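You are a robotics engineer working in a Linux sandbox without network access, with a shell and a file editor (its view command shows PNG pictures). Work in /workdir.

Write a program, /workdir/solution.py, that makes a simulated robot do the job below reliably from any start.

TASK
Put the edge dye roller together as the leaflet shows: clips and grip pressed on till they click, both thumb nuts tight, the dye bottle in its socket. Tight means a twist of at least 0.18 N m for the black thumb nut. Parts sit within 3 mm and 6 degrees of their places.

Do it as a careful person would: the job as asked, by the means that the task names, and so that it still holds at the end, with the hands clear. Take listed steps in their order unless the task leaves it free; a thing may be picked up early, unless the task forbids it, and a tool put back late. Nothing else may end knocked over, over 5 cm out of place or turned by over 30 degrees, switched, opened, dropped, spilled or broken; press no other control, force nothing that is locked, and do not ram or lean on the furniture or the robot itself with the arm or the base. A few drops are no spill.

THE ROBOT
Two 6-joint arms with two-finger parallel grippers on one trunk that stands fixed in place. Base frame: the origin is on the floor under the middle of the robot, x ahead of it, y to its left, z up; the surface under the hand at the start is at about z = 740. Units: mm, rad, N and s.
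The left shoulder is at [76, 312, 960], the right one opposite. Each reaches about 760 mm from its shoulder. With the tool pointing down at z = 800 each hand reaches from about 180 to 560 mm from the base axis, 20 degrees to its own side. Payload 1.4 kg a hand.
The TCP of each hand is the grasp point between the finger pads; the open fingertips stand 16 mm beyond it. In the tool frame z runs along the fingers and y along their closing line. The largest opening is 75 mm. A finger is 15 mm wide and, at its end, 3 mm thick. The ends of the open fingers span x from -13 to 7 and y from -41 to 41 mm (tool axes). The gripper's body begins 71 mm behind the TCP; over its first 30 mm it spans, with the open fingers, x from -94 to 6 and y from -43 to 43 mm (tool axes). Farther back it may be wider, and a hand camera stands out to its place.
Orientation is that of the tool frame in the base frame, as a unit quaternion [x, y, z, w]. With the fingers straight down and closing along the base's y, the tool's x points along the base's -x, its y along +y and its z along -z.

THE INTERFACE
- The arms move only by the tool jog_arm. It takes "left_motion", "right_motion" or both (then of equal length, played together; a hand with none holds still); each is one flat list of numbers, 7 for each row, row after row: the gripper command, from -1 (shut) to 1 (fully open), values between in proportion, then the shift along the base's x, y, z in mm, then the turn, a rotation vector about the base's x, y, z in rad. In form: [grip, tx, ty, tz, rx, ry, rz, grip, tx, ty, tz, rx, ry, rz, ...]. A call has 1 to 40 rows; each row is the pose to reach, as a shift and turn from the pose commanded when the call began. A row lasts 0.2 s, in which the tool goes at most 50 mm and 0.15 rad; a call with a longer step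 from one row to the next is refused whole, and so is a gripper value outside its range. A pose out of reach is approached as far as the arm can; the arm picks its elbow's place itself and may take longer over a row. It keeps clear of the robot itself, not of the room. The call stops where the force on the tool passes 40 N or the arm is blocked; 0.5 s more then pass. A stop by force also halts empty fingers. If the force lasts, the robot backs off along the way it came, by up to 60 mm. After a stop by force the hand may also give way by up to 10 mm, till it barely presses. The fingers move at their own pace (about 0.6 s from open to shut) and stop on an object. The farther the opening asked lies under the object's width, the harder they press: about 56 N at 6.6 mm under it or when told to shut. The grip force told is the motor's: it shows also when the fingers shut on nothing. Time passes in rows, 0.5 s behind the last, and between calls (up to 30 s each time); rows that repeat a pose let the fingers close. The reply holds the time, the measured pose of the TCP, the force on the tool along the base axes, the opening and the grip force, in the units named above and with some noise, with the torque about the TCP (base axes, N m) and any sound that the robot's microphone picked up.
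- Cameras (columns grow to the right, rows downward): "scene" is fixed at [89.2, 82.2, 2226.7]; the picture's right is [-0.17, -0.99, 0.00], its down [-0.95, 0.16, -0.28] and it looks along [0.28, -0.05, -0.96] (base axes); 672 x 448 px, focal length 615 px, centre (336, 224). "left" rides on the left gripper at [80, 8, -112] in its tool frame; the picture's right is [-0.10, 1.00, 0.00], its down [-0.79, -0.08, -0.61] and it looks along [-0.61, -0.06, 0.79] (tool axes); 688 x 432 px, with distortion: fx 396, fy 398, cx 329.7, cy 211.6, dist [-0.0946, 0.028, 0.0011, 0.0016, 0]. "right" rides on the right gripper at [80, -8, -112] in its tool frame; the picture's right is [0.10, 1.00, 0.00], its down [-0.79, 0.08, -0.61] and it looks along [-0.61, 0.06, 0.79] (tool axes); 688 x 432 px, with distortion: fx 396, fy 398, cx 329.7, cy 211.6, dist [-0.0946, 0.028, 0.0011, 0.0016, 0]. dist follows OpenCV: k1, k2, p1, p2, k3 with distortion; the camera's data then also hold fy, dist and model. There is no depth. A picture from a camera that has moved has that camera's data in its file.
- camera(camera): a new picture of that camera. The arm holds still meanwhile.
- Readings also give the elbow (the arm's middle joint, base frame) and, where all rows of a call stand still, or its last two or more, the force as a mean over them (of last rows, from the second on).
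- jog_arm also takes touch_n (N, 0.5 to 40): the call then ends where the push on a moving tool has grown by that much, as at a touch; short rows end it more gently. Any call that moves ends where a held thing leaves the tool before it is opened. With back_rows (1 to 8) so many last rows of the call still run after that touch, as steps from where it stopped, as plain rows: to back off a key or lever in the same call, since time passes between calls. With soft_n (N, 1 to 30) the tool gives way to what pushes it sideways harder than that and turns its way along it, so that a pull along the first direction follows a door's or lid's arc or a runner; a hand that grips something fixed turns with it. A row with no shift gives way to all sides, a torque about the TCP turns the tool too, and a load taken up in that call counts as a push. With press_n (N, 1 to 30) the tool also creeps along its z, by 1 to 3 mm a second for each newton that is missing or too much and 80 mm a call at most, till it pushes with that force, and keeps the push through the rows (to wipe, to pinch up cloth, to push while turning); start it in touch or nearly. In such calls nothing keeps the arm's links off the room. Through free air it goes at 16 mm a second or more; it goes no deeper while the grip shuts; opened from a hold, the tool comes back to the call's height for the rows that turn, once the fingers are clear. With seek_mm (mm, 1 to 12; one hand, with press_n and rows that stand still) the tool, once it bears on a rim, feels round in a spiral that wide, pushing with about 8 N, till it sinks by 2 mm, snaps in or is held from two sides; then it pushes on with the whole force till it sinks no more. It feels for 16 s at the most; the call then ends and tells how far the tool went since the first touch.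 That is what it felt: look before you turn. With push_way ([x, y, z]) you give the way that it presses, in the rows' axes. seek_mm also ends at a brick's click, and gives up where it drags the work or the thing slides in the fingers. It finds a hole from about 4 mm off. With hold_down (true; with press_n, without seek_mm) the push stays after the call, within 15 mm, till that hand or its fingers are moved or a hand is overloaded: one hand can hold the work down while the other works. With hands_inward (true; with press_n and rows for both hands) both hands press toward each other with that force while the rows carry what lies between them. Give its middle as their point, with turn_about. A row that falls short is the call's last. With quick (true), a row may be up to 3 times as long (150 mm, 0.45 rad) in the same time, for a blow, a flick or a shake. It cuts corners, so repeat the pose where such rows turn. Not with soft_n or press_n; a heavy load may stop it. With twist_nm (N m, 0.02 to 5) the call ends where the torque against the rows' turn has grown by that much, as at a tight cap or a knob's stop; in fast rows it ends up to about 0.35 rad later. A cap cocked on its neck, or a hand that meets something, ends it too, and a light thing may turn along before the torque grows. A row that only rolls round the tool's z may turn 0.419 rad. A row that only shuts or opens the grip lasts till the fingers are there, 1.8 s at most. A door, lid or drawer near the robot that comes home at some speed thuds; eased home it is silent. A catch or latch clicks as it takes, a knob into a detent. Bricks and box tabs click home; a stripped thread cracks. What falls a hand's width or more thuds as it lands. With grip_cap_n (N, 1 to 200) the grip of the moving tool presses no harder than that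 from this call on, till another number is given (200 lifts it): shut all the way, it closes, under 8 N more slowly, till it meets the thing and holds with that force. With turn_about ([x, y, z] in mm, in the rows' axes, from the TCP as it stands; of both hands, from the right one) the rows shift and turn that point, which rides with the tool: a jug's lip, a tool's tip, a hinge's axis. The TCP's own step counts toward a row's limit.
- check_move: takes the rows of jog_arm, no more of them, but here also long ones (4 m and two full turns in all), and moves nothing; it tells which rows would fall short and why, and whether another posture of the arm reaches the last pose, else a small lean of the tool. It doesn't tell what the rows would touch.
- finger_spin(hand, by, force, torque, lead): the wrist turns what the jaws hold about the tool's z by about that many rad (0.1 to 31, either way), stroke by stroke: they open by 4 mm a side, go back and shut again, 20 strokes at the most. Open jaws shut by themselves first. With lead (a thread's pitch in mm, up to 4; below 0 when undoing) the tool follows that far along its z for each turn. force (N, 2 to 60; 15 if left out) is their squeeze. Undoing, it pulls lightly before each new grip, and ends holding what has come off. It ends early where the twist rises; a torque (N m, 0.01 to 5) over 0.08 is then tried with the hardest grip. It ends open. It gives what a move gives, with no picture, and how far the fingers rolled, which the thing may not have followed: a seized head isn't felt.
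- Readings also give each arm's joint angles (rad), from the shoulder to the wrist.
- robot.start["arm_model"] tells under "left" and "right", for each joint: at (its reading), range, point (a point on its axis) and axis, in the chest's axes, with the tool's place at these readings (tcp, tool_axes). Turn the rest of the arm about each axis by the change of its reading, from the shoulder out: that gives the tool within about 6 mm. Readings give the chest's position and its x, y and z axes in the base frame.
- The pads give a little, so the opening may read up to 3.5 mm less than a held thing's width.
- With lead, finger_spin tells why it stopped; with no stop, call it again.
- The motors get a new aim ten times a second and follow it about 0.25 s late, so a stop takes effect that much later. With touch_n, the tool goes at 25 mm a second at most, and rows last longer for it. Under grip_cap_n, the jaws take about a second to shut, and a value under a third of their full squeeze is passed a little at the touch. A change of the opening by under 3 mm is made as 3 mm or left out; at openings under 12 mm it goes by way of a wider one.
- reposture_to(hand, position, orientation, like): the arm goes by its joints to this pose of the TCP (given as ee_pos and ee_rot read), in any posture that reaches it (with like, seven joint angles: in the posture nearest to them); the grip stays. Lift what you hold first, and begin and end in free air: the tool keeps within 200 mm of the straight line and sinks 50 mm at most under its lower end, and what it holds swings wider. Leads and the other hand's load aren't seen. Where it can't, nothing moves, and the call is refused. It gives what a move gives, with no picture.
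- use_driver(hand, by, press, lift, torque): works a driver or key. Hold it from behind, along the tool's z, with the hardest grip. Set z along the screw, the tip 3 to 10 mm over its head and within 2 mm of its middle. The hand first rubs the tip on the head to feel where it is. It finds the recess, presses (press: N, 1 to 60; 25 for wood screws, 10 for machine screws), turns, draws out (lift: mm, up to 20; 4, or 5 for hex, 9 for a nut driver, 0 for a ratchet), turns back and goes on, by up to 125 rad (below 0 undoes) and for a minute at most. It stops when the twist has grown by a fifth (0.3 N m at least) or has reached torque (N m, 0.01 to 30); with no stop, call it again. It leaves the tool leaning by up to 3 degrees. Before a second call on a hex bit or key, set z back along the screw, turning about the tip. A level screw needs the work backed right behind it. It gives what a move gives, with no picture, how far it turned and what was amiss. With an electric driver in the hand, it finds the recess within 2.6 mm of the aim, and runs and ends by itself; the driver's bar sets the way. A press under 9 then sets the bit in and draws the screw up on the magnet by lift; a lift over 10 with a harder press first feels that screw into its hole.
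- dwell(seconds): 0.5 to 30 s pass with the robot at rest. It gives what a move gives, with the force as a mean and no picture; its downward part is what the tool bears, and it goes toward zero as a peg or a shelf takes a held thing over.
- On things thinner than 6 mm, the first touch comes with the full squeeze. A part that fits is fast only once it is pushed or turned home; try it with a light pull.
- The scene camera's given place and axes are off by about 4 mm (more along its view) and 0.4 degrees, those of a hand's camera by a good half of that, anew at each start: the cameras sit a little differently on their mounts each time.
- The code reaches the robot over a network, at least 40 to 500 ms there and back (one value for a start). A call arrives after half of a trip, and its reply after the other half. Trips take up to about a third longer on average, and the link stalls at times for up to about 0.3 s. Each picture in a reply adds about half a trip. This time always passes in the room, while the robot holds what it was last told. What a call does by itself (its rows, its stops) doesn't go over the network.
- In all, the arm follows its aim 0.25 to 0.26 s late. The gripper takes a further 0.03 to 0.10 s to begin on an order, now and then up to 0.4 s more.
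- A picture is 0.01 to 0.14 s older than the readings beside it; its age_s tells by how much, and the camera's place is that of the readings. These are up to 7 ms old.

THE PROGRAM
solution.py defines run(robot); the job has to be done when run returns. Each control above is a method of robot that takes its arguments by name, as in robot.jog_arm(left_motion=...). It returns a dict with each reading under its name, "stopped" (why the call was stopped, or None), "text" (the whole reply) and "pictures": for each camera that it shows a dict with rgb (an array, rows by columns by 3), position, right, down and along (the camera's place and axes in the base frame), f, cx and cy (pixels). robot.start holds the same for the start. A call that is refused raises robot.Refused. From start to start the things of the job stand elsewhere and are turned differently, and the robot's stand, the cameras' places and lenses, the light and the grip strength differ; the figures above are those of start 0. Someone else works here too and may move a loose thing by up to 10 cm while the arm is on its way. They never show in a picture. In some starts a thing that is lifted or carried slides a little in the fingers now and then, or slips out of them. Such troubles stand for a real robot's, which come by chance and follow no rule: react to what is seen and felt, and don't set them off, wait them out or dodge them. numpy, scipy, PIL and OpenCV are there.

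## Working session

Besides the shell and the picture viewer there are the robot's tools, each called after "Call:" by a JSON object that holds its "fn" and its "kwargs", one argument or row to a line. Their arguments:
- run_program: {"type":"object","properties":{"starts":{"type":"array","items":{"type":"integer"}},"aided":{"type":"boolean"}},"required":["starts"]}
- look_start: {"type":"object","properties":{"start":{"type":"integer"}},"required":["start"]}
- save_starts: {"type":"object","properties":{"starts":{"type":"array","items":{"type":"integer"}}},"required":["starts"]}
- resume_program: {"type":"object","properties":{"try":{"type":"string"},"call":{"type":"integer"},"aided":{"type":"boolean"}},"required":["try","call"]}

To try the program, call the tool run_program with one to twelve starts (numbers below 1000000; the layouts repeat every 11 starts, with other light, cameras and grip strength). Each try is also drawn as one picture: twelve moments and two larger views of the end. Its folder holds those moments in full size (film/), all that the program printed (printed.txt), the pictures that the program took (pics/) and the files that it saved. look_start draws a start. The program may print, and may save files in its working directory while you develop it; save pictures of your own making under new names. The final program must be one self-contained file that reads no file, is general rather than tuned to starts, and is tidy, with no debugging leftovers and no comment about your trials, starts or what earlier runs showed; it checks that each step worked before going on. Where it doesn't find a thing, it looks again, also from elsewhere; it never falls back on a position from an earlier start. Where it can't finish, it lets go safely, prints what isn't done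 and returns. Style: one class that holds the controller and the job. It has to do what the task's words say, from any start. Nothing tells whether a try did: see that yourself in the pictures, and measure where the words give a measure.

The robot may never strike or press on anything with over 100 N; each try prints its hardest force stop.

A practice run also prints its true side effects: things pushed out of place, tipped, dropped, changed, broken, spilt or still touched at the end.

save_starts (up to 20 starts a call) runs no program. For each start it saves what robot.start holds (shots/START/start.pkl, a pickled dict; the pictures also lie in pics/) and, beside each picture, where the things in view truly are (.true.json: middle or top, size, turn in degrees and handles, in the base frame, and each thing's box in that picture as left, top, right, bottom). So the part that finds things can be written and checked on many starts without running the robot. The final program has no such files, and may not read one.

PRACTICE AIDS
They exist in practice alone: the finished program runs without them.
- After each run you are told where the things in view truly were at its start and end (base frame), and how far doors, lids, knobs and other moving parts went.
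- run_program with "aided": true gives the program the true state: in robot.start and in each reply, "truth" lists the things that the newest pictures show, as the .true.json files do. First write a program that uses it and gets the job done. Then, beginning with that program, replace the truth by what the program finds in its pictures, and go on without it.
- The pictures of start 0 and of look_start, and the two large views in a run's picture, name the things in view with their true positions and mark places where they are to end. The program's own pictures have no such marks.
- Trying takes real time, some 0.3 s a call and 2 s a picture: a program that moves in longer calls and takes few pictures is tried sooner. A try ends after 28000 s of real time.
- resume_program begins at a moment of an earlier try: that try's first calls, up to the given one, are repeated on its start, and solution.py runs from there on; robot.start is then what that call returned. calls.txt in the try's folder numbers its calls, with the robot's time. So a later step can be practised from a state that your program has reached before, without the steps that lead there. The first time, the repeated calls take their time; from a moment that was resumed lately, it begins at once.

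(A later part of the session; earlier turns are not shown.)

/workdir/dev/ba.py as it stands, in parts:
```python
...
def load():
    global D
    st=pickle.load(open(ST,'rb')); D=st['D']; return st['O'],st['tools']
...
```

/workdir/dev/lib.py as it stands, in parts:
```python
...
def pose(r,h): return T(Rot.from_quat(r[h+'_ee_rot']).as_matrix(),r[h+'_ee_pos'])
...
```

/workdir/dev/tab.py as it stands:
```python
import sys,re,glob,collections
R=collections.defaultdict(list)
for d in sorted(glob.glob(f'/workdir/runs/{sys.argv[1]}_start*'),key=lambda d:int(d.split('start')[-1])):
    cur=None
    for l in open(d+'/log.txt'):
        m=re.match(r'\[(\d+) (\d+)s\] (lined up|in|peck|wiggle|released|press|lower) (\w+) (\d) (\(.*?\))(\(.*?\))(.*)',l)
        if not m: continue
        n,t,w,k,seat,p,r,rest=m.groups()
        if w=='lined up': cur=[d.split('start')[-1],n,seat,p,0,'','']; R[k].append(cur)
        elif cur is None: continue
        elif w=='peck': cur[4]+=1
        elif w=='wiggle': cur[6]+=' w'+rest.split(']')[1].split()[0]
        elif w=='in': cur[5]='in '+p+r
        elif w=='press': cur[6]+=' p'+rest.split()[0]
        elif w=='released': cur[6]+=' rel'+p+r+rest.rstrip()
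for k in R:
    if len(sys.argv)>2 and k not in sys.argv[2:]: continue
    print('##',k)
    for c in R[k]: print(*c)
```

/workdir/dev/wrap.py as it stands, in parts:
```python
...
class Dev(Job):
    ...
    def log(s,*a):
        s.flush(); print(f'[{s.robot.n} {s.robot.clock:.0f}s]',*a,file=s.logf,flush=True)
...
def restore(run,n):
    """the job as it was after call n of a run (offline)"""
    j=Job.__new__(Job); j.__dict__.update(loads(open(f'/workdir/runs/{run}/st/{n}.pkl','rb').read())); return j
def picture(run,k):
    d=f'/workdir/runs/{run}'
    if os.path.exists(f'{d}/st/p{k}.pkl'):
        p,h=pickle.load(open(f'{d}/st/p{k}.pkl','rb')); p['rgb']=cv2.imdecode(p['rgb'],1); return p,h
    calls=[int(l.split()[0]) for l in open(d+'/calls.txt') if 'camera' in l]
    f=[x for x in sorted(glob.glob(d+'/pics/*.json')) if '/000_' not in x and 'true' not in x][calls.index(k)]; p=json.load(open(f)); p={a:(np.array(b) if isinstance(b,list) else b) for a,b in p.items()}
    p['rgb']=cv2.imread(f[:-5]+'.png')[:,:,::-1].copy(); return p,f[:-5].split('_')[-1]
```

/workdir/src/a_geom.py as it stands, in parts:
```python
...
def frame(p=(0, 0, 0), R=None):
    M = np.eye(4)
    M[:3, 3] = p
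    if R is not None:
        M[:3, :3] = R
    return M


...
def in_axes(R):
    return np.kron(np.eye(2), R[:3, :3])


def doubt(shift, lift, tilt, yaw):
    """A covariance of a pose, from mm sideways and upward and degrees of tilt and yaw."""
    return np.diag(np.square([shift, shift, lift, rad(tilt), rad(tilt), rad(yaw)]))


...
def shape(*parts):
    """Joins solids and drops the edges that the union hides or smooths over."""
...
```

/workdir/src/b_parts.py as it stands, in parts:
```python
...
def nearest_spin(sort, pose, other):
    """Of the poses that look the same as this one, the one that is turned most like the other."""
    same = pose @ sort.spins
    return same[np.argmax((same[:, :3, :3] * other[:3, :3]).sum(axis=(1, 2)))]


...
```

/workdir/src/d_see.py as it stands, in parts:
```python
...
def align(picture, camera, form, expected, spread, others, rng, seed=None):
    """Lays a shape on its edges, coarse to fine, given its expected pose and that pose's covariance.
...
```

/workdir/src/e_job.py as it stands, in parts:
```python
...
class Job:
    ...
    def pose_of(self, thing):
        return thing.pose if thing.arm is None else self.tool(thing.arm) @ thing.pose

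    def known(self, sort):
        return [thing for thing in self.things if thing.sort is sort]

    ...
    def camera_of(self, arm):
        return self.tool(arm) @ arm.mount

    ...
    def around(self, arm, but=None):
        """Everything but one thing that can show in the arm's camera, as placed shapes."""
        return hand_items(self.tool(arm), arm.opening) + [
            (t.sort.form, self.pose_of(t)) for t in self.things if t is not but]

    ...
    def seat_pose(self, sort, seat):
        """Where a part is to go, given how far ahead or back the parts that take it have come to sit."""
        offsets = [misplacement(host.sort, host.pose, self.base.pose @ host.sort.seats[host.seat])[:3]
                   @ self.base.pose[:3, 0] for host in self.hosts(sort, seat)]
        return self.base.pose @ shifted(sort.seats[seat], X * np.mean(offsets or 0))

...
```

```bash
cd /workdir; python3 dev/tab.py 015 wiper | cut -c1-220; python3 dev/tab.py 014 wiper | cut -c1-220; for r in runs/01[45]_start*; do grep -h 'PICK wiper' $r/log.txt | head -1 | cut -c1-200; done
```

```text
## wiper
110 184 0 (-0.9 -0.7 21.7) 13  
110 209 0 (-0.6 -0.4 21.3) 1 in (0.2 4.0 4.0)(-0.1 -0.1 0.1)  rel(-1.3 4.1 0.8)(-0.4 1.1 -1.0) 0.50 0.39 [ 0.1 -0.2  0.2] rel(-1.0 4.1 0.8)(-0.4 1.1 -1.0) 0.35 0.38 [0.8 1.5 0.1]
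111 280 0 (0.1 -0.5 20.9) 0 in (1.6 1.7 -1.7)(0.1 -0.1 0.1)  rel(2.0 0.7 -2.0)(0.0 -1.2 -0.4) 0.55 0.55 [ 1.3  0.6 -0.6]
112 208 0 (-2.0 -0.4 19.8) 0 in (1.7 -0.5 1.1)(0.3 0.1 -0.0)  rel(0.9 0.2 -0.1)(0.1 -1.9 -0.2) 0.49 0.48 [0.7 0.2 0.1]
113 192 0 (-0.3 -0.1 21.9) 1 in (1.1 2.2 0.0)(-0.1 -0.2 0.2)  rel(1.2 2.9 -0.1)(-0.4 -0.7 -0.2) 0.55 0.40 [ 0.5 -0.3  0.2] rel(2.5 3.1 -0.7)(-0.4 0.0 -0.1) 0.41 0.40 [ 2.5  3.1 -0.3]
114 223 0 (-1.5 -1.4 22.3) 14  
115 172 0 (0.4 -0.1 22.8) 0 in (1.4 0.8 -0.3)(-0.2 -0.2 0.0)  rel(1.0 0.3 -0.3)(0.0 -2.3 0.2) 0.53 0.52 [ 0.7  0.3 -0. ]
116 202 0 (-1.2 -0.0 21.2) 0 in (1.8 0.2 0.8)(0.0 -0.1 -0.1)  rel(1.9 -2.3 -0.6)(0.3 -2.3 0.4) 0.51 0.50 [ 1.5 -2.3 -0.3]
117 174 0 (-0.4 -1.0 22.8) 0 in (1.9 -0.8 3.3)(0.1 0.0 -0.3)  rel(1.6 0.1 -0.2)(0.1 -2.9 0.3) 0.50 0.50 [ 1.5  0.1 -0.1]
118 239 0 (-1.7 -0.3 21.2) 3 in (1.9 2.0 2.7)(0.0 -0.0 0.2)  rel(1.5 1.5 -0.1)(-0.0 -3.7 -0.2) 0.50 0.50 [1.1 1.5 0. ]
119 187 0 (-0.5 0.8 21.5) 0 in (2.3 0.1 1.8)(0.1 -0.0 -0.0)  rel(1.9 -0.9 -0.6)(0.3 -2.6 0.4) 0.51 0.50 [ 1.5 -0.9 -0.3]
120 187 0 (-0.7 -0.5 20.7) 0 in (1.6 0.2 -1.4)(-0.1 0.1 0.0)  rel(2.4 -0.3 -1.7)(0.0 -1.9 0.1) 0.48 0.46 [ 1.6 -0.4 -0.6]
## wiper
0 186 0 (0.4 0.8 22.4) 0 in (1.1 -1.2 4.6)(0.4 0.1 -0.0)  rel(0.5 -0.6 0.5)(0.1 -1.2 0.2) 0.51 0.52 [ 1.1 -0.6  0.3]
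3 189 0 (-1.1 -0.5 20.8) 6 in (2.2 1.6 3.8)(0.4 -0.1 0.1)  rel(1.0 0.5 0.1)(-0.1 -1.5 0.2) 0.54 0.53 [0.7 0.4 0.2]
4 261 0 (-0.7 0.4 21.2) 2 in (2.0 1.3 -0.1)(0.3 0.1 0.3)  rel(1.4 0.6 -0.3)(0.3 -2.0 0.6) 0.51 0.51 [0.8 0.6 0. ]
5 230 0 (-0.6 -0.2 23.1) 1 in (2.1 2.5 2.3)(0.0 -0.4 -0.1)  rel(0.9 2.0 0.0)(-0.1 -2.8 -0.0) 0.53 0.52 [0.8 1.9 0.1]
6 277 0 (-0.4 0.2 21.2) 0 in (1.6 -1.1 -0.4)(-0.1 -0.0 -0.1)  rel(1.8 0.4 -0.8)(0.2 -2.7 0.5) 0.53 0.53 [ 1.3  0.4 -0.2]
7 184 0 (-0.3 -0.7 22.9) 5 in (1.4 0.4 3.1)(0.2 -0.0 -0.1)  rel(1.5 -1.2 -0.2)(0.2 -2.6 0.4) 0.48 0.49 [ 1.4 -1.2 -0.2]
8 213 0 (0.0 -2.7 24.7) 0 in (1.5 0.8 0.6)(0.1 -0.0 0.0)  rel(1.1 -0.2 -0.0)(-0.1 -1.3 0.0) 0.54 0.54 [ 0.7 -0.2  0.1]
9 175 0 (-1.2 -0.2 21.6) 0 in (2.4 0.5 1.7)(0.1 -0.1 -0.1)  rel(1.4 0.4 -0.7)(0.2 -2.0 0.2) 0.55 0.53 [ 1.1  0.4 -0.3]
10 241 0 (0.3 -0.0 22.2) 0 in (1.4 0.8 -1.2)(-0.1 0.2 -0.1)  rel(1.3 0.5 -1.5)(-0.4 -1.6 -0.0) 0.55 0.54 [ 0.8  0.5 -0.6]
[167 359s] PICK wiper (563.5 239.9 748.2)(-9.8 -1.0 -0.1) left seat 0 cost 8.3 w 27 skew (0 0 0) z (0.71 -0.12 -0.70) x (-0.69 0.12 -0.72) -> z (0.71 0.00 -0.71) x (-0.71 0.00 -0.71)
[218 457s] PICK wiper (556.5 522.8 748.8)(4.0 -2.1 0.5) left seat 0 cost 5.5 w 27 skew (0 0 0) z (0.29 0.03 -0.96) x (-0.95 -0.06 -0.29) -> z (0.26 -0.00 -0.97) x (-0.97 -0.00 -0.26)
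[166 336s] PICK wiper (618.9 223.2 749.0)(-2.0 -1.6 0.4) left seat 0 cost 8.3 w 27 skew (0 0 0) z (0.73 -0.02 -0.69) x (-0.69 0.03 -0.73) -> z (0.70 -0.00 -0.71) x (-0.71 0.00 -0.70)
[244 505s] PICK wiper (554.7 221.7 749.6)(-3.0 -0.9 0.4) left seat 0 cost 8.3 w 27 skew (0 0 0) z (0.72 -0.03 -0.70) x (-0.69 0.04 -0.72) -> z (0.71 0.00 -0.71) x (-0.71 0.00 -0.71)
[208 451s] PICK wiper (594.0 249.4 748.7)(-1.2 -2.8 -0.0) left seat 0 cost 8.1 w 27 skew (0 0 0) z (0.65 -0.01 -0.76) x (-0.76 0.02 -0.65) -> z (0.61 0.00 -0.80) x (-0.80 0.00 -0.61)
[253 517s] PICK wiper (494.8 333.2 749.0)(10.7 -2.6 0.1) left seat 0 cost 7.6 w 27 skew (0 0 0) z (0.53 0.10 -0.84) x (-0.83 -0.15 -0.54) -> z (0.50 0.00 -0.87) x (-0.87 -0.00 -0.50)
[167 386s] PICK wiper (577.8 329.3 748.4)(-2.4 -1.3 0.1) left seat 0 cost 8.0 w 27 skew (0 0 0) z (0.63 -0.03 -0.78) x (-0.78 0.03 -0.63) -> z (0.61 -0.01 -0.79) x (-0.79 0.00 -0.61)
[191 405s] PICK wiper (545.8 239.7 749.0)(15.4 -0.8 0.1) left seat 0 cost 8.3 w 27 skew (0 0 0) z (0.69 0.19 -0.70) x (-0.67 -0.18 -0.72) -> z (0.71 -0.00 -0.71) x (-0.71 0.00 -0.71)
[160 377s] PICK wiper (598.9 336.1 749.0)(0.6 -2.8 0.4) left seat 0 cost 6.7 w 27 skew (0 0 0) z (0.43 0.01 -0.90) x (-0.90 -0.01 -0.43) -> z (0.38 0.00 -0.92) x (-0.92 -0.00 -0.38)
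[161 322s] PICK wiper (562.2 240.5 748.5)(-9.1 -0.6 0.1) left seat 0 cost 8.3 w 27 skew (0 0 0) z (0.71 -0.11 -0.70) x (-0.69 0.11 -0.71) -> z (0.71 0.00 -0.71) x (-0.71 -0.00 -0.71)
[232 510s] PICK wiper (626.2 87.8 749.1)(-15.5 -0.9 -0.3) left seat None cost 22.1 w 27 skew (0 0 0) z (0.49 -0.14 -0.86) x (-0.83 0.23 -0.51) -> z (-0.00 -0.50 -0.87) x (0.00 0.87 -0.50)
[188 355s] PICK wiper (570.1 316.2 748.7)(19.6 -2.1 0.4) left seat 0 cost 8.0 w 27 skew (0 0 0) z (0.60 0.22 -0.77) x (-0.73 -0.26 -0.64) -> z (0.61 0.01 -0.79) x (-0.79 -0.01 -0.61)
[163 345s] PICK wiper (618.4 223.3 748.8)(-2.1 -1.6 0.2) left seat 0 cost 8.3 w 27 skew (0 0 0) z (0.73 -0.02 -0.69) x (-0.69 0.03 -0.73) -> z (0.70 0.00 -0.71) x (-0.71 0.00 -0.70)
[198 429s] PICK wiper (554.1 222.4 749.5)(-2.9 -0.7 0.5) left seat 0 cost 8.3 w 27 skew (0 0 0) z (0.72 -0.03 -0.70) x (-0.70 0.04 -0.72) -> z (0.71 0.00 -0.71) x (-0.71 -0.00 -0.71)
[156 322s] PICK wiper (593.9 249.6 748.6)(-1.9 -2.0 -0.4) left seat 0 cost 8.1 w 27 skew (0 0 0) z (0.64 -0.03 -0.77) x (-0.77 0.02 -0.64) -> z (0.61 -0.00 -0.79) x (-0.79 0.00 -0.61)
[186 397s] PICK wiper (494.0 332.6 749.0)(10.6 -2.6 0.0) left seat 0 cost 7.6 w 27 skew (0 0 0) z (0.53 0.10 -0.84) x (-0.83 -0.15 -0.54) -> z (0.50 0.00 -0.86) x (-0.86 -0.00 -0.50)
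[159 338s] PICK wiper (577.3 330.1 749.3)(-2.1 -0.5 0.2) left seat 0 cost 7.9 w 27 skew (0 0 0) z (0.62 -0.02 -0.79) x (-0.79 0.03 -0.62) -> z (0.61 0.00 -0.79) x (-0.79 -0.00 -0.61)
[215 521s] PICK wiper (545.1 239.9 749.1)(15.6 -0.5 0.3) left seat 0 cost 8.3 w 27 skew (0 0 0) z (0.69 0.20 -0.70) x (-0.68 -0.18 -0.71) -> z (0.70 0.00 -0.71) x (-0.71 -0.00 -0.70)
[170 373s] PICK wiper (600.1 335.3 749.0)(0.5 -2.9 0.4) left seat 0 cost 7.6 w 27 skew (0 0 0) z (0.54 0.01 -0.84) x (-0.84 -0.00 -0.54) -> z (0.50 0.00 -0.87) x (-0.87 -0.00 -0.50)
[167 340s] PICK wiper (554.6 523.5 749.0)(4.1 -2.7 0.5) left seat 0 cost 6.7 w 27 skew (0 0 0) z (0.30 0.03 -0.95) x (-0.95 -0.07 -0.30) -> z (0.26 0.00 -0.97) x (-0.97 -0.01 -0.26)
```

```bash
cd /workdir; cat dev/ov.py; S=4 timeout 100 python3 dev/ov.py 015_start116 188 202 219; python3 -c "
import json
t=json.load(open('shots/0/pics/000_scene.true.json'))
for x in t:
    if 'wiper' in str(x) or 'cheek' in str(x): print(x)
"
```

```text
"""ov.py run pic [pic..] : overlay of the belief after each picture (next picture at or after that call); env Z=zoom on thing name, RAW=1 raw, RAW=2 both"""
exec(open('/workdir/dev/wrap.py').read())
ims=[]; run=None; sc=float(os.environ.get('S',1)); Zm=os.environ.get('Z'); RAW=int(os.environ.get('RAW',0))
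for a in sys.argv[1:]:
    if not a.isdigit(): run=a; continue
    k=int(a); k=next(i for i in range(k,k+30) if os.path.exists(f'/workdir/runs/{run}/st/p{i}.pkl'))
    p,h=picture(run,k); j=restore(run,k); arm=j.arms[h=='right']; cam=j.camera_of(arm); sc_=j.around(arm)
    for raw in ((0,),(1,),(1,0))[RAW]:
        im=draw(p,cam,sc_[5:],sc_,sc) if not raw else cv2.resize(p['rgb'],None,fx=sc,fy=sc,interpolation=cv2.INTER_CUBIC)
        if Zm:
            pt=j.tool(arm)[:3,3]+j.tool(arm)[:3,2]*14 if Zm=='tcp' else min((carry(j.pose_of(t),t.sort.middle) for t in j.known(KINDS[Zm])),key=lambda c:norm(c-j.tool(arm)[:3,3]))
            u,v=(project(p,cam,pt)[0]*sc).astype(int); W=int(os.environ.get('W',220)); im=np.pad(im,((W,W),(W,W),(0,0)))[max(v,0)+W//4:max(v,0)+2*W-W//4,max(u,0):max(u,0)+2*W]
        im=im[::-1,::-1].copy(); cv2.putText(im,f'{run} {k}',(4,16),0,.5,(255,255,0),1); ims.append(im)
show(ims,cols=int(os.environ.get('C',2)))
```

```bash
cd /workdir; S=4 Z=wiper W=380 RAW=2 timeout 100 python3 dev/ov.py 015_start116 188 202 015_start110 170; python3 -c "
import json
t=json.load(open('shots/0/pics/000_scene.true.json'))
for x in t['things']:
    if 'wiper' in str(x) or 'cheek' in str(x): print(x)
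"
```

```text
{'name': 'bearing cheek', 'centre': [480.0, 293.0, 772.0], 'size': [10.0, 90.0, 46.0], 'yaw': -100.0, 'tilt': 0, 'foot_top_z': [749.0, 795.0], 'box': [217, 229, 226, 270]}
{'name': 'bearing cheek', 'centre': [470.0, 233.0, 772.0], 'size': [10.0, 90.0, 46.0], 'yaw': -100.0, 'tilt': 0, 'foot_top_z': [749.0, 795.0], 'box': [242, 230, 250, 270]}
{'name': 'black wiper bar', 'centre': [562.0, 238.0, 761.0], 'size': [92.0, 5.0, 24.0], 'yaw': -100.0, 'tilt': 0, 'foot_top_z': [749.0, 773.0], 'box': [221, 213, 259, 218]}
```

View /workdir/tmp/a.png

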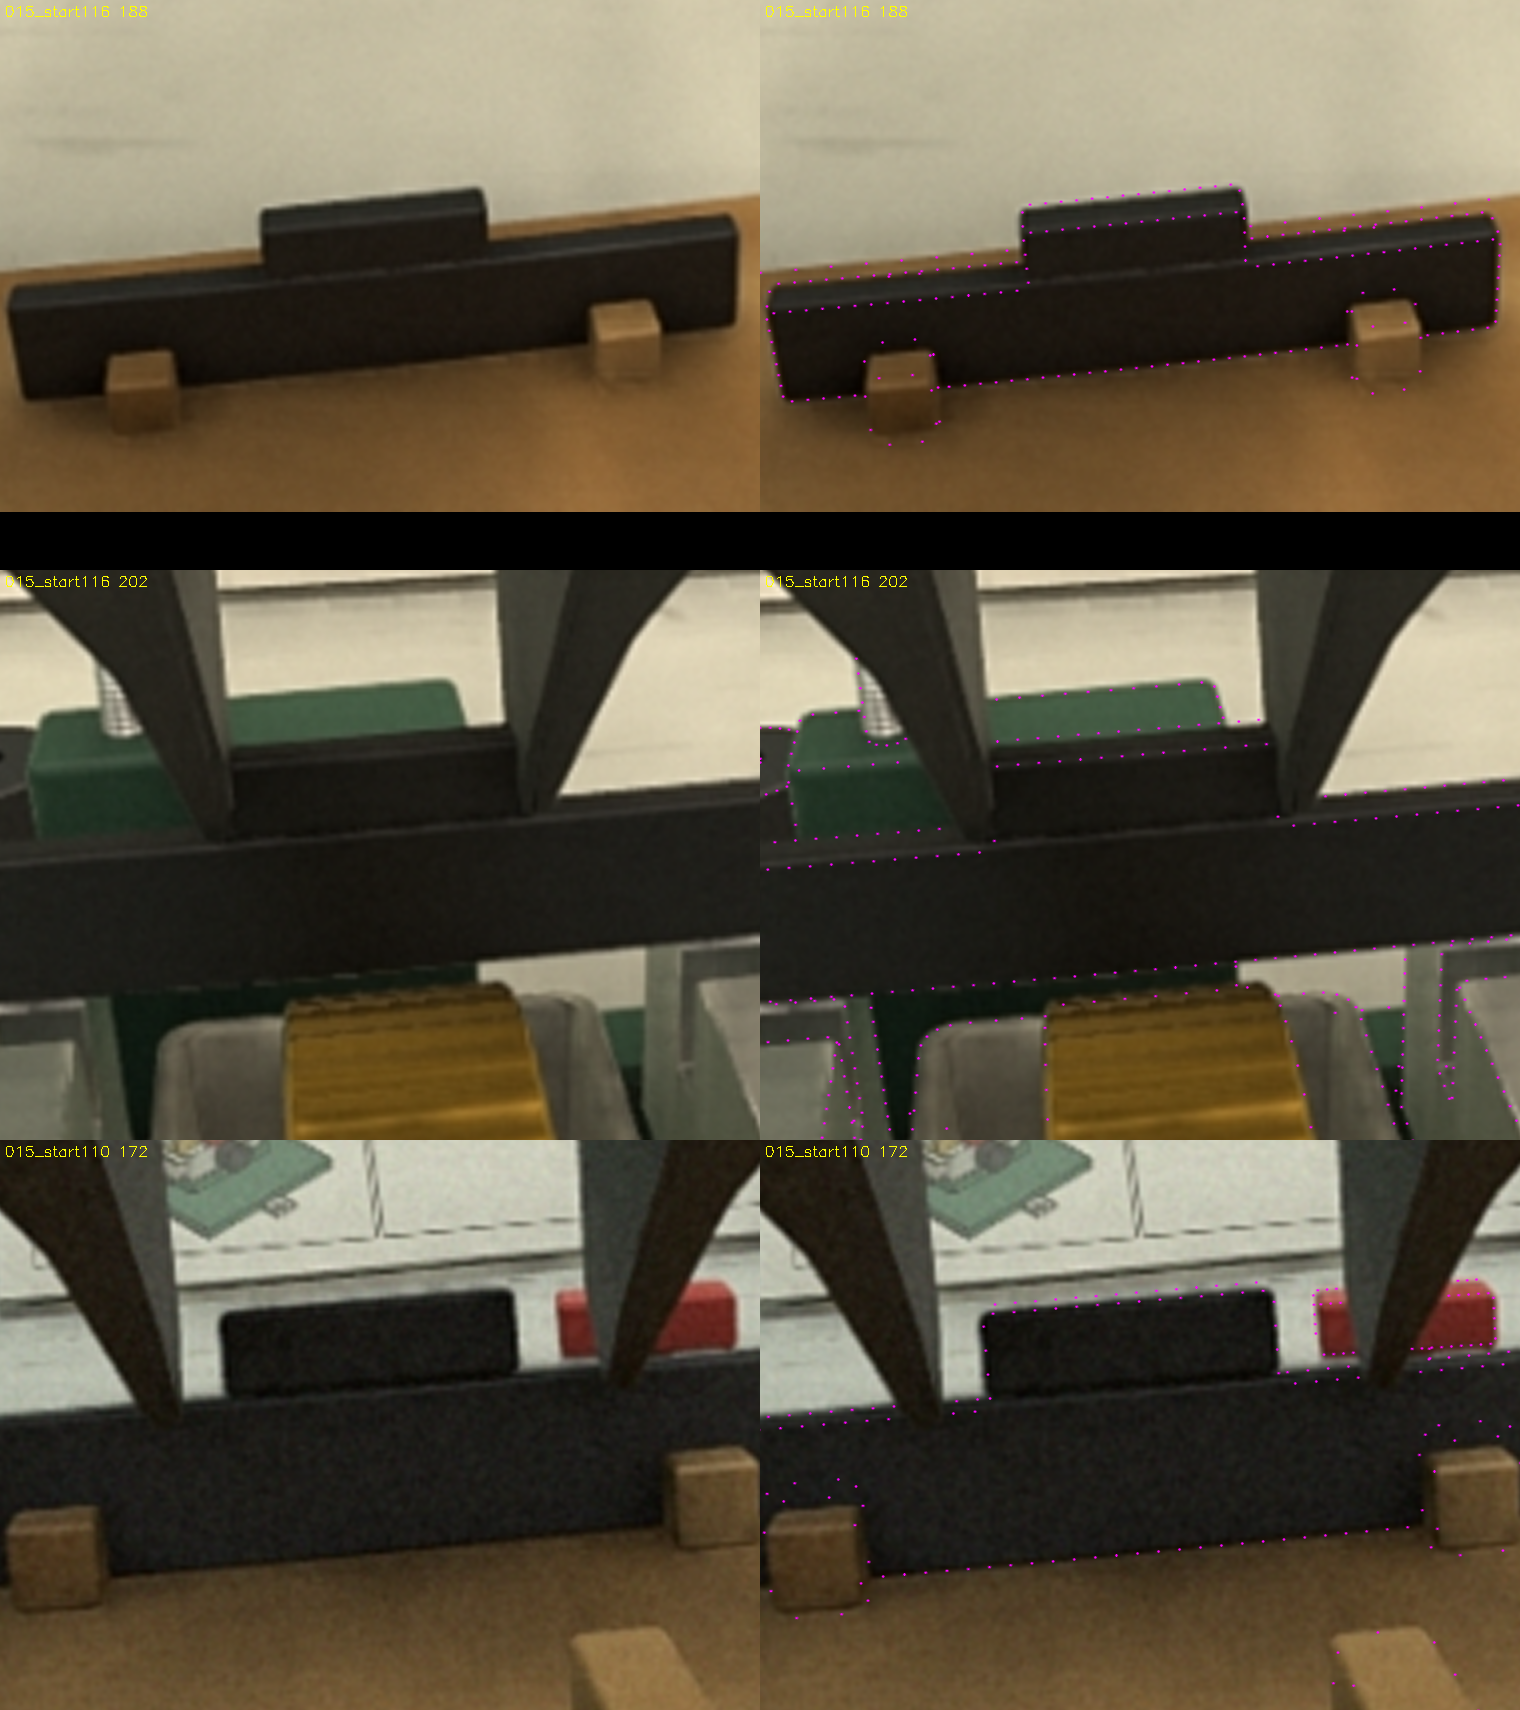

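```bash
cd /workdir; cat > tmp/t20.py <<'EOF'
exec(open('/workdir/dev/wrap.py').read())
import re
cases=[]
for d in sorted(glob.glob('/workdir/runs/01[45]_start*')):
    run=d.split('/')[-1]; L=open(d+'/log.txt').read().split('\n')
    for i,l in enumerate(L):
        if 'PICK wiper' in l and ' seat 0' in l and not any(c[0]==run for c in cases):
            for x in L[i+1:i+4]:
                m=re.match(r'\s+pic(\d+)',x)
                if m: cases.append((run,int(m.group(1)),'board'))
        if 'released wiper' in l and not any(c[0]==run and c[2]=='seat' for c in cases):
            cases.append((run,int(re.match(r'\[(\d+)',l).group(1)),'seat'))
data=[]
for run,k,w in cases:
    p,h=picture(run,k); j=restore(run,k); arm=j.arms[h=='right']; t=j.known(WIPER)[0]
    p['levels']=p['rgb']*np.median(arm.gains,axis=0).astype('f')
    ref=j.seat_pose(WIPER,0) if w=='seat' else j.known(PARTS_BOARD)[0].pose@frame((60,-15,9))
    data.append((w,p,j.camera_of(arm),j.around(arm,t),ref,nearest_spin(WIPER,j.pose_of(t),ref)))
print(len(data))
def test(hx,z0,z1,tx,z2,hy=45.8,ty=13.5):
    form=shape(box((-hx,hx),(-hy,hy),(z0,z1),'black',2),box((-tx,tx),(-ty,ty),(z1,z2),'black',2))
    out={}
    for w,p,cam,oth,ref,est in data:
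        exp=frame(ref[:3,3]+ref[:3,1]*((est-ref)[:3,3]@ref[:3,1]),ref[:3,:3])
        f=align(p,cam,form,exp,doubt(1.2,0.8,3,1),oth,rng)
        if f: out.setdefault(w,[]).append([f.agreement,*(in_axes(ref).T@gap(f.pose,ref))[[0,2,4]]*(1,1,57.3)])
    print((hx,z0,z1,tx,z2,hy,ty),*[f'{w} {np.mean(v,0).round(3)} sd {np.std(v,0)[1:]}' for w,v in out.items()],flush=True)
np.set_printoptions(precision=3)
for a in [(2.5,0,15,2.5,24,46),(2.5,0,15,2,24),(2.3,.2,14.8,1.8,23.8),(2.2,.3,14.7,1.7,23.7),(2.2,.3,14.7,2.2,23.6),(2.3,.2,14.8,1.8,23.5),(2.3,.2,15.3,1.8,23.7),(2.3,.2,14.4,1.8,23.7),(2.3,.2,14.8,1.4,23.7),(2.3,.2,14.8,1.8,23.7,45.8,13.8)]: test(*a)
EOF
timeout 500 python3 tmp/t20.py
```

```text
79
(2.5, 0, 15, 2.5, 24, 46, 13.5) board [ 0.673  1.839 -0.239 -2.791] sd [0.334 0.165 1.817] seat [ 0.52   1.391 -0.21  -2.858] sd [0.439 0.415 1.   ]
(2.5, 0, 15, 2, 24, 45.8, 13.5) board [ 0.695  1.244  0.074 -2.364] sd [0.304 0.17  1.516] seat [ 0.522  0.887  0.138 -2.483] sd [0.408 0.32  1.298]
(2.3, 0.2, 14.8, 1.8, 23.8, 45.8, 13.5) board [ 0.67   0.455  0.263 -0.257] sd [0.334 0.226 1.767] seat [ 0.524  0.185  0.411 -0.594] sd [0.561 0.313 1.138]
(2.2, 0.3, 14.7, 1.7, 23.7, 45.8, 13.5) board [0.643 0.067 0.317 1.149] sd [0.391 0.304 2.362] seat [ 0.51  -0.11   0.535  0.091] sd [0.622 0.314 1.001]
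(2.2, 0.3, 14.7, 2.2, 23.6, 45.8, 13.5) board [0.625 0.169 0.274 0.873] sd [0.396 0.283 2.405] seat [ 0.495  0.033  0.524 -0.818] sd [0.648 0.334 1.179]
(2.3, 0.2, 14.8, 1.8, 23.5, 45.8, 13.5) board [ 0.681  0.371  0.339 -0.421] sd [0.311 0.2   1.477] seat [ 0.526  0.204  0.43  -0.896] sd [0.515 0.309 1.387]
(2.3, 0.2, 15.3, 1.8, 23.7, 45.8, 13.5) board [ 0.708  0.846  0.062 -2.522] sd [0.261 0.193 1.854] seat [ 0.547  0.647  0.088 -2.841] sd [0.407 0.268 1.375]
(2.3, 0.2, 14.4, 1.8, 23.7, 45.8, 13.5) board [0.617 0.044 0.425 2.356] sd [0.477 0.332 3.183] seat [ 0.501 -0.219  0.746  1.06 ] sd [0.785 0.396 1.706]
(2.3, 0.2, 14.8, 1.4, 23.7, 45.8, 13.5) board [ 0.68   0.349  0.339 -0.005] sd [0.317 0.214 1.404] seat [ 0.534  0.152  0.439 -0.49 ] sd [0.553 0.302 0.953]
(2.3, 0.2, 14.8, 1.8, 23.7, 45.8, 13.8) board [ 0.687  0.498  0.221 -0.032] sd [0.355 0.206 1.729] seat [ 0.529  0.292  0.327 -0.661] sd [0.53  0.338 1.047]
```

```bash
cd /workdir; sed -i '$d' tmp/t20.py; cat >> tmp/t20.py <<'EOF'
for a in [(2.3,.4,15.1,1.5,23.7,45.8,13.7),(2.2,.4,15.2,1.4,23.7,45.8,13.7),(2.1,.4,15.3,1.3,23.7,45.8,13.7),(2.2,.6,15.3,1.4,23.8,45.8,13.7),(2.0,.3,15.3,1.3,23.7,45.8,13.7),(2.3,.6,15.2,1.4,23.7,45.8,13.7),(2.1,.5,15.4,1.3,23.9,45.9,13.8),(2.2,.5,15.2,1.2,23.9,45.9,13.8),(2.2,.5,15.2,1.5,23.7,45.7,13.8)]: test(*a)
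EOF
timeout 500 python3 tmp/t20.py
```

```text
79
(2.3, 0.4, 15.1, 1.5, 23.7, 45.8, 13.7) board [ 0.698  0.381  0.11  -0.211] sd [0.302 0.187 1.124] seat [ 0.536  0.27   0.158 -1.045] sd [0.473 0.281 1.258]
(2.2, 0.4, 15.2, 1.4, 23.7, 45.8, 13.7) board [ 0.697  0.299  0.111 -0.369] sd [0.282 0.198 1.228] seat [ 0.538  0.199  0.158 -1.246] sd [0.48  0.268 1.348]
(2.1, 0.4, 15.3, 1.3, 23.7, 45.8, 13.7) board [ 0.688  0.238  0.1   -0.518] sd [0.265 0.209 1.375] seat [ 0.532  0.16   0.145 -1.539] sd [0.451 0.242 1.47 ]
(2.2, 0.6, 15.3, 1.4, 23.8, 45.8, 13.7) board [ 0.686  0.185 -0.006 -0.058] sd [0.29  0.209 1.04 ] seat [ 0.535  0.081  0.062 -0.884] sd [0.515 0.264 1.275]
(2.0, 0.3, 15.3, 1.3, 23.7, 45.8, 13.7) board [ 0.689  0.247  0.141 -0.565] sd [0.26  0.217 1.452] seat [ 0.525  0.151  0.198 -1.782] sd [0.442 0.238 1.567]
(2.3, 0.6, 15.2, 1.4, 23.7, 45.8, 13.7) board [0.685 0.201 0.03  0.222] sd [0.3   0.188 1.079] seat [ 0.538  0.117  0.076 -0.582] sd [0.53  0.286 1.175]
(2.1, 0.5, 15.4, 1.3, 23.9, 45.9, 13.8) board [ 0.693  0.475 -0.16  -0.217] sd [0.279 0.18  1.267] seat [ 0.531  0.378 -0.13  -1.452] sd [0.481 0.276 1.376]
(2.2, 0.5, 15.2, 1.2, 23.9, 45.9, 13.8) board [ 0.691  0.444 -0.082  0.243] sd [0.306 0.184 1.201] seat [ 0.536  0.281 -0.035 -0.54 ] sd [0.594 0.318 0.832]
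(2.2, 0.5, 15.2, 1.5, 23.7, 45.7, 13.8) board [ 0.692  0.064  0.175 -0.302] sd [0.293 0.233 1.233] seat [ 0.535 -0.025  0.263 -1.106] sd [0.528 0.239 1.35 ]
```

```bash
cd /workdir; cat > tmp/t21.py <<'EOF'
import re,glob,collections,numpy as np
np.set_printoptions(precision=1,suppress=True)
R=collections.defaultdict(list)
for d in sorted(glob.glob('/workdir/runs/015_start*')+glob.glob('/workdir/runs/014_start*')):
    pk=0
    for l in open(d+'/log.txt'):
        m=re.match(r'\[(\d+) (\d+)s\] (lined up|in|peck|released) (\w+) (\d) \((.*?)\)\((.*?)\)(.*)',l)
        if not m: continue
        n,t,w,k,seat,p,r,rest=m.groups()
        if w=='peck': pk+=1; continue
        R[k,seat,w].append([float(x) for x in (p+' '+r).split()]+[pk])
        if w=='in': pk=0
for k in sorted(R):
    a=np.array(R[k]); print(k,len(a),a.mean(0),'sd',a.std(0))
EOF
python3 tmp/t21.py
```

```text
('bottle', '0', 'in') 10 [ 1.  -1.1  0.8 -0.   0.1  0.   0.1] sd [1.  0.6 0.7 0.2 0.2 0.  0.3]
('bottle', '0', 'lined up') 10 [-0.5  0.2 21.4 -0.1  0.   0.   0. ] sd [0.4 0.8 1.  0.1 0.2 0.  0. ]
('bottle', '0', 'released') 10 [-0.1 -0.   0.6 -0.1  0.   0.   0. ] sd [0.6 0.6 1.  0.3 0.2 0.  0. ]
('cheek', '0', 'in') 20 [0.7 0.1 0.1 0.1 0.  0.  1.1] sd [1.4 0.6 0.6 0.1 0.1 0.1 2.8]
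('cheek', '0', 'lined up') 21 [-0.3 -0.1 19.4  0.1 -0.1  0.   0.6] sd [0.7 0.6 1.  0.2 0.2 0.1 2.8]
('cheek', '0', 'released') 20 [ 0.5 -0.4 -0.3 -0.3 -0.3  0.   0. ] sd [1.2 0.5 0.5 0.6 0.3 0.1 0. ]
('cheek', '1', 'in') 21 [ 0.5 -0.1 -0.1  0.1 -0.  -0.   0.7] sd [1.4 0.6 0.8 0.2 0.1 0.1 2.2]
('cheek', '1', 'lined up') 21 [-0.4  0.1 19.9 -0.  -0.   0.   0. ] sd [0.6 0.6 1.3 0.2 0.1 0.2 0. ]
('cheek', '1', 'released') 21 [ 0.2 -0.6 -0.5 -0.7 -0.3 -0.   0. ] sd [1.  0.6 0.7 0.8 0.2 0.1 0. ]
('clip', '0', 'in') 19 [-1.  -0.   1.1  0.  -0.1 -0.   0.5] sd [1.2 0.7 1.6 0.1 0.2 0.1 1.3]
('clip', '0', 'lined up') 19 [-0.1 -0.3 10.9 -0.1 -0.  -0.1  0. ] sd [0.7 0.6 1.2 0.3 0.2 0.4 0. ]
('clip', '1', 'in') 18 [-0.2 -0.1  0.9  0.  -0.1 -0.   0. ] sd [1.  0.7 0.8 0.1 0.1 0.1 0. ]
('clip', '1', 'lined up') 18 [-0.4 -0.  10.9 -0.   0.   0.1  0. ] sd [0.5 0.6 1.1 0.3 0.3 0.3 0. ]
('fence', '0', 'in') 12 [ 0.5  0.4  0.4  0.   0.  -0.   0.5] sd [1.2 0.9 0.7 0.2 0.2 0.1 0.9]
('fence', '0', 'lined up') 12 [-0.4  0.1 19.9  0.   0.1  0.1  0. ] sd [0.6 0.4 1.2 0.2 0.2 0.1 0. ]
('fence', '0', 'released') 12 [ 0.6  0.5  0.2  0.  -0.1 -0.   0. ] sd [1.4 0.5 0.6 0.5 0.2 0.2 0. ]
('grip', '0', 'in') 17 [-0.2  2.4 -0.6 -0.1  0.   0.   1.7] sd [0.9 1.  1.5 0.2 0.  0.1 5.4]
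('grip', '0', 'lined up') 18 [ -0.1 -20.   -0.4  -0.5   0.    0.1   0.8] sd [0.7 0.8 0.9 1.7 0.  0.1 3.2]
('nut', '0', 'in') 12 [-0.6  0.4  6.7  0.1 -0.   0.   0.8] sd [1.  0.8 0.9 0.2 0.1 0.  1.7]
('nut', '0', 'lined up') 12 [ 0.1 -0.2 16.  -0.1 -0.   0.   0. ] sd [0.9 0.8 1.2 0.2 0.2 0.  0. ]
('nut', '0', 'released') 30 [-0.1  0.2  2.6 -0.  -0.2  0.   0. ] sd [0.3 0.5 3.5 0.9 0.7 0.  0. ]
('nut', '1', 'in') 11 [ 0.2 -0.2  6.1 -0.1  0.   0.   3.4] sd [1.1 0.9 1.3 0.2 0.1 0.  8. ]
('nut', '1', 'lined up') 13 [-0.4  0.1 15.8 -0.1 -0.1  0.   3.2] sd [0.4 0.5 1.1 0.1 0.2 0.  8.1]
('nut', '1', 'released') 22 [-0.   0.   3.1 -0.1 -0.7  0.   0. ] sd [0.5 0.4 3.2 0.4 0.3 0.  0. ]
('plate', '0', 'in') 12 [ 1.   0.3  1.6  0.1  0.  -0.   0.2] sd [1.  0.8 1.2 0.1 0.2 0.2 0.4]
('plate', '0', 'lined up') 12 [-0.3  0.  24.4 -0.   0.   0.   0. ] sd [0.6 0.6 1.2 0.1 0.1 0.1 0. ]
('plate', '0', 'released') 12 [ 0.7  0.6  0.3 -0.2 -0.1 -0.1  0. ] sd [0.7 0.6 0.4 0.2 0.1 0.2 0. ]
('roller', '0', 'in') 20 [ 0.3  0.   0.8  0.   0.  -0.   0. ] sd [0.5 1.2 0.6 0.1 0.  0.1 0. ]
('roller', '0', 'lined up') 20 [-0.4  0.2 21.7 -0.   0.   0.   0. ] sd [0.7 0.5 1.5 0.2 0.  0.1 0. ]
('roller', '0', 'released') 20 [-0.3 -0.   0.4 -0.1  0.  -0.   0. ] sd [0.4 0.8 0.2 0.2 0.  0.2 0. ]
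('trough', '0', 'in') 21 [ 1.7  0.6  0.4  0.1 -0.  -0.1  3. ] sd [2.2 0.8 0.7 0.2 0.1 0.1 6.8]
('trough', '0', 'lined up') 24 [-0.5 -0.2 20.   0.1 -0.1 -0.   2. ] sd [0.7 0.5 1.6 0.3 0.2 0.1 6. ]
('trough', '0', 'released') 22 [ 0.1  0.5  0.2  0.4  0.3 -0.2  0. ] sd [2.3 0.7 0.7 0.5 0.4 0.3 0. ]
('wiper', '0', 'in') 19 [ 1.6  0.8  1.3  0.1 -0.   0.   1.7] sd [0.5 1.3 1.9 0.2 0.1 0.1 3.4]
('wiper', '0', 'lined up') 21 [-0.6 -0.4 21.8 -0.  -0.2 -0.   0.6] sd [0.7 0.7 1.  0.1 0.3 0.2 2.8]
('wiper', '0', 'released') 21 [ 1.2  0.8 -0.4 -0.  -1.7  0.   0. ] sd [0.9 1.6 0.7 0.2 1.2 0.4 0. ]
```

```bash
cd /workdir; (python3 dev/tab.py 015; python3 dev/tab.py 014) | awk '/^##/{k=$2; next} {for(i=1;i<=NF;i++) if($i ~ /\)$/){ if($(i+1)+0>=4) print k, $0; break}}' | cut -c1-160
```

```text
trough 118 53 0 (-1.0 -0.4 19.8) 14  
trough 118 75 0 (0.3 -0.6 25.6) 13  
trough 118 105 0 (-1.6 0.0 18.9) 4 in (4.0 0.8 0.2)(-0.2 0.1 -0.1)  w2.26 rel(-0.2 0.4 0.4)(-1.0 0.4 -0.1) 0.79 0.80 [-1.2  0.6  0.8]
cheek 111 109 1 (-0.4 -0.6 20.3) 10 in (-3.6 0.1 -0.9)(0.1 -0.1 0.2)  rel(-2.1 0.1 0.2)(0.4 -0.3 -0.2) 0.61 0.58 [-0.2  0.1 -0.2]
cheek 111 174 0 (0.6 -0.5 18.8) 13  
wiper 110 184 0 (-0.9 -0.7 21.7) 13  
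wiper 114 223 0 (-1.5 -1.4 22.3) 14  
clip 112 299 0 (0.1 1.2 12.0) 5 in (-4.5 -0.9 5.1)(0.0 0.1 0.1)  w1.78 p22
nut 110 608 1 (-0.1 0.8 16.3) 5 in (-2.1 -0.2 6.0)(0.3 0.2 0.0)  w9.73 w0.75 rel(-1.2 -0.9 6.5)(0.5 -0.7 0.0) 0.63 0.63 [-0.4 -0.5  0.1] rel(0.1 -0.3 -0.3)(-0.3
nut 117 500 1 (-0.1 -0.3 17.0) 4 in (-1.0 1.4 6.0)(-0.4 0.2 0.0)  w12.1 w0.06 rel(-0.7 1.0 6.6)(-0.4 -0.6 0.0) 0.61 0.61 [-0.2  0.6  0.3] rel(0.3 -0.2 0.7)(-0.5
nut 120 517 1 (-0.8 -0.6 16.6) 14   w9.84
nut 120 545 1 (-1.0 1.0 15.8) 14   w10.45
trough 3 54 0 (-1.4 0.2 19.7) 4 in (3.3 0.8 0.9)(0.2 0.1 -0.1)  w3.55 rel(1.6 0.8 0.3)(0.1 0.9 -0.1) 0.65 0.65 [1.  0.8 0.4]
trough 4 124 0 (0.6 0.0 22.6) 4 in (4.4 0.6 0.2)(0.1 -0.2 0.0)  w3.76 rel(2.7 0.6 -0.2)(0.3 1.0 0.1) 0.63 0.62 [1.6 0.6 0. ]
trough 5 56 0 (-1.5 0.5 18.6) 7  
trough 7 53 0 (0.4 -0.0 20.9) 10 in (3.2 1.2 0.7)(0.3 -0.2 -0.2)  w2.52 rel(1.8 1.0 -0.5)(0.4 0.6 -0.4) 0.63 0.64 [ 1.   0.9 -0.4]
wiper 3 189 0 (-1.1 -0.5 20.8) 6 in (2.2 1.6 3.8)(0.4 -0.1 0.1)  rel(1.0 0.5 0.1)(-0.1 -1.5 0.2) 0.54 0.53 [0.7 0.4 0.2]
wiper 7 184 0 (-0.3 -0.7 22.9) 5 in (1.4 0.4 3.1)(0.2 -0.0 -0.1)  rel(1.5 -1.2 -0.2)(0.2 -2.6 0.4) 0.48 0.49 [ 1.4 -1.2 -0.2]
grip 5 379 0 (0.3 -20.7 0.2) 14  
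grip 5 400 0 (0.4 -21.9 0.9) 9 in (-1.6 2.2 -3.4)(-0.3 -0.0 -0.0)  p16
nut 4 541 0 (-0.2 -1.9 12.8) 6 in (-0.9 1.7 6.5)(0.0 -0.1 -0.0)  w8.23 w1.79 rel(-0.1 1.4 7.2)(2.7 0.3 -0.0) 0.65 0.61 [-0.1  0.6  0.9] rel(0.0 -0.3 0.1)(-0.3 -
```

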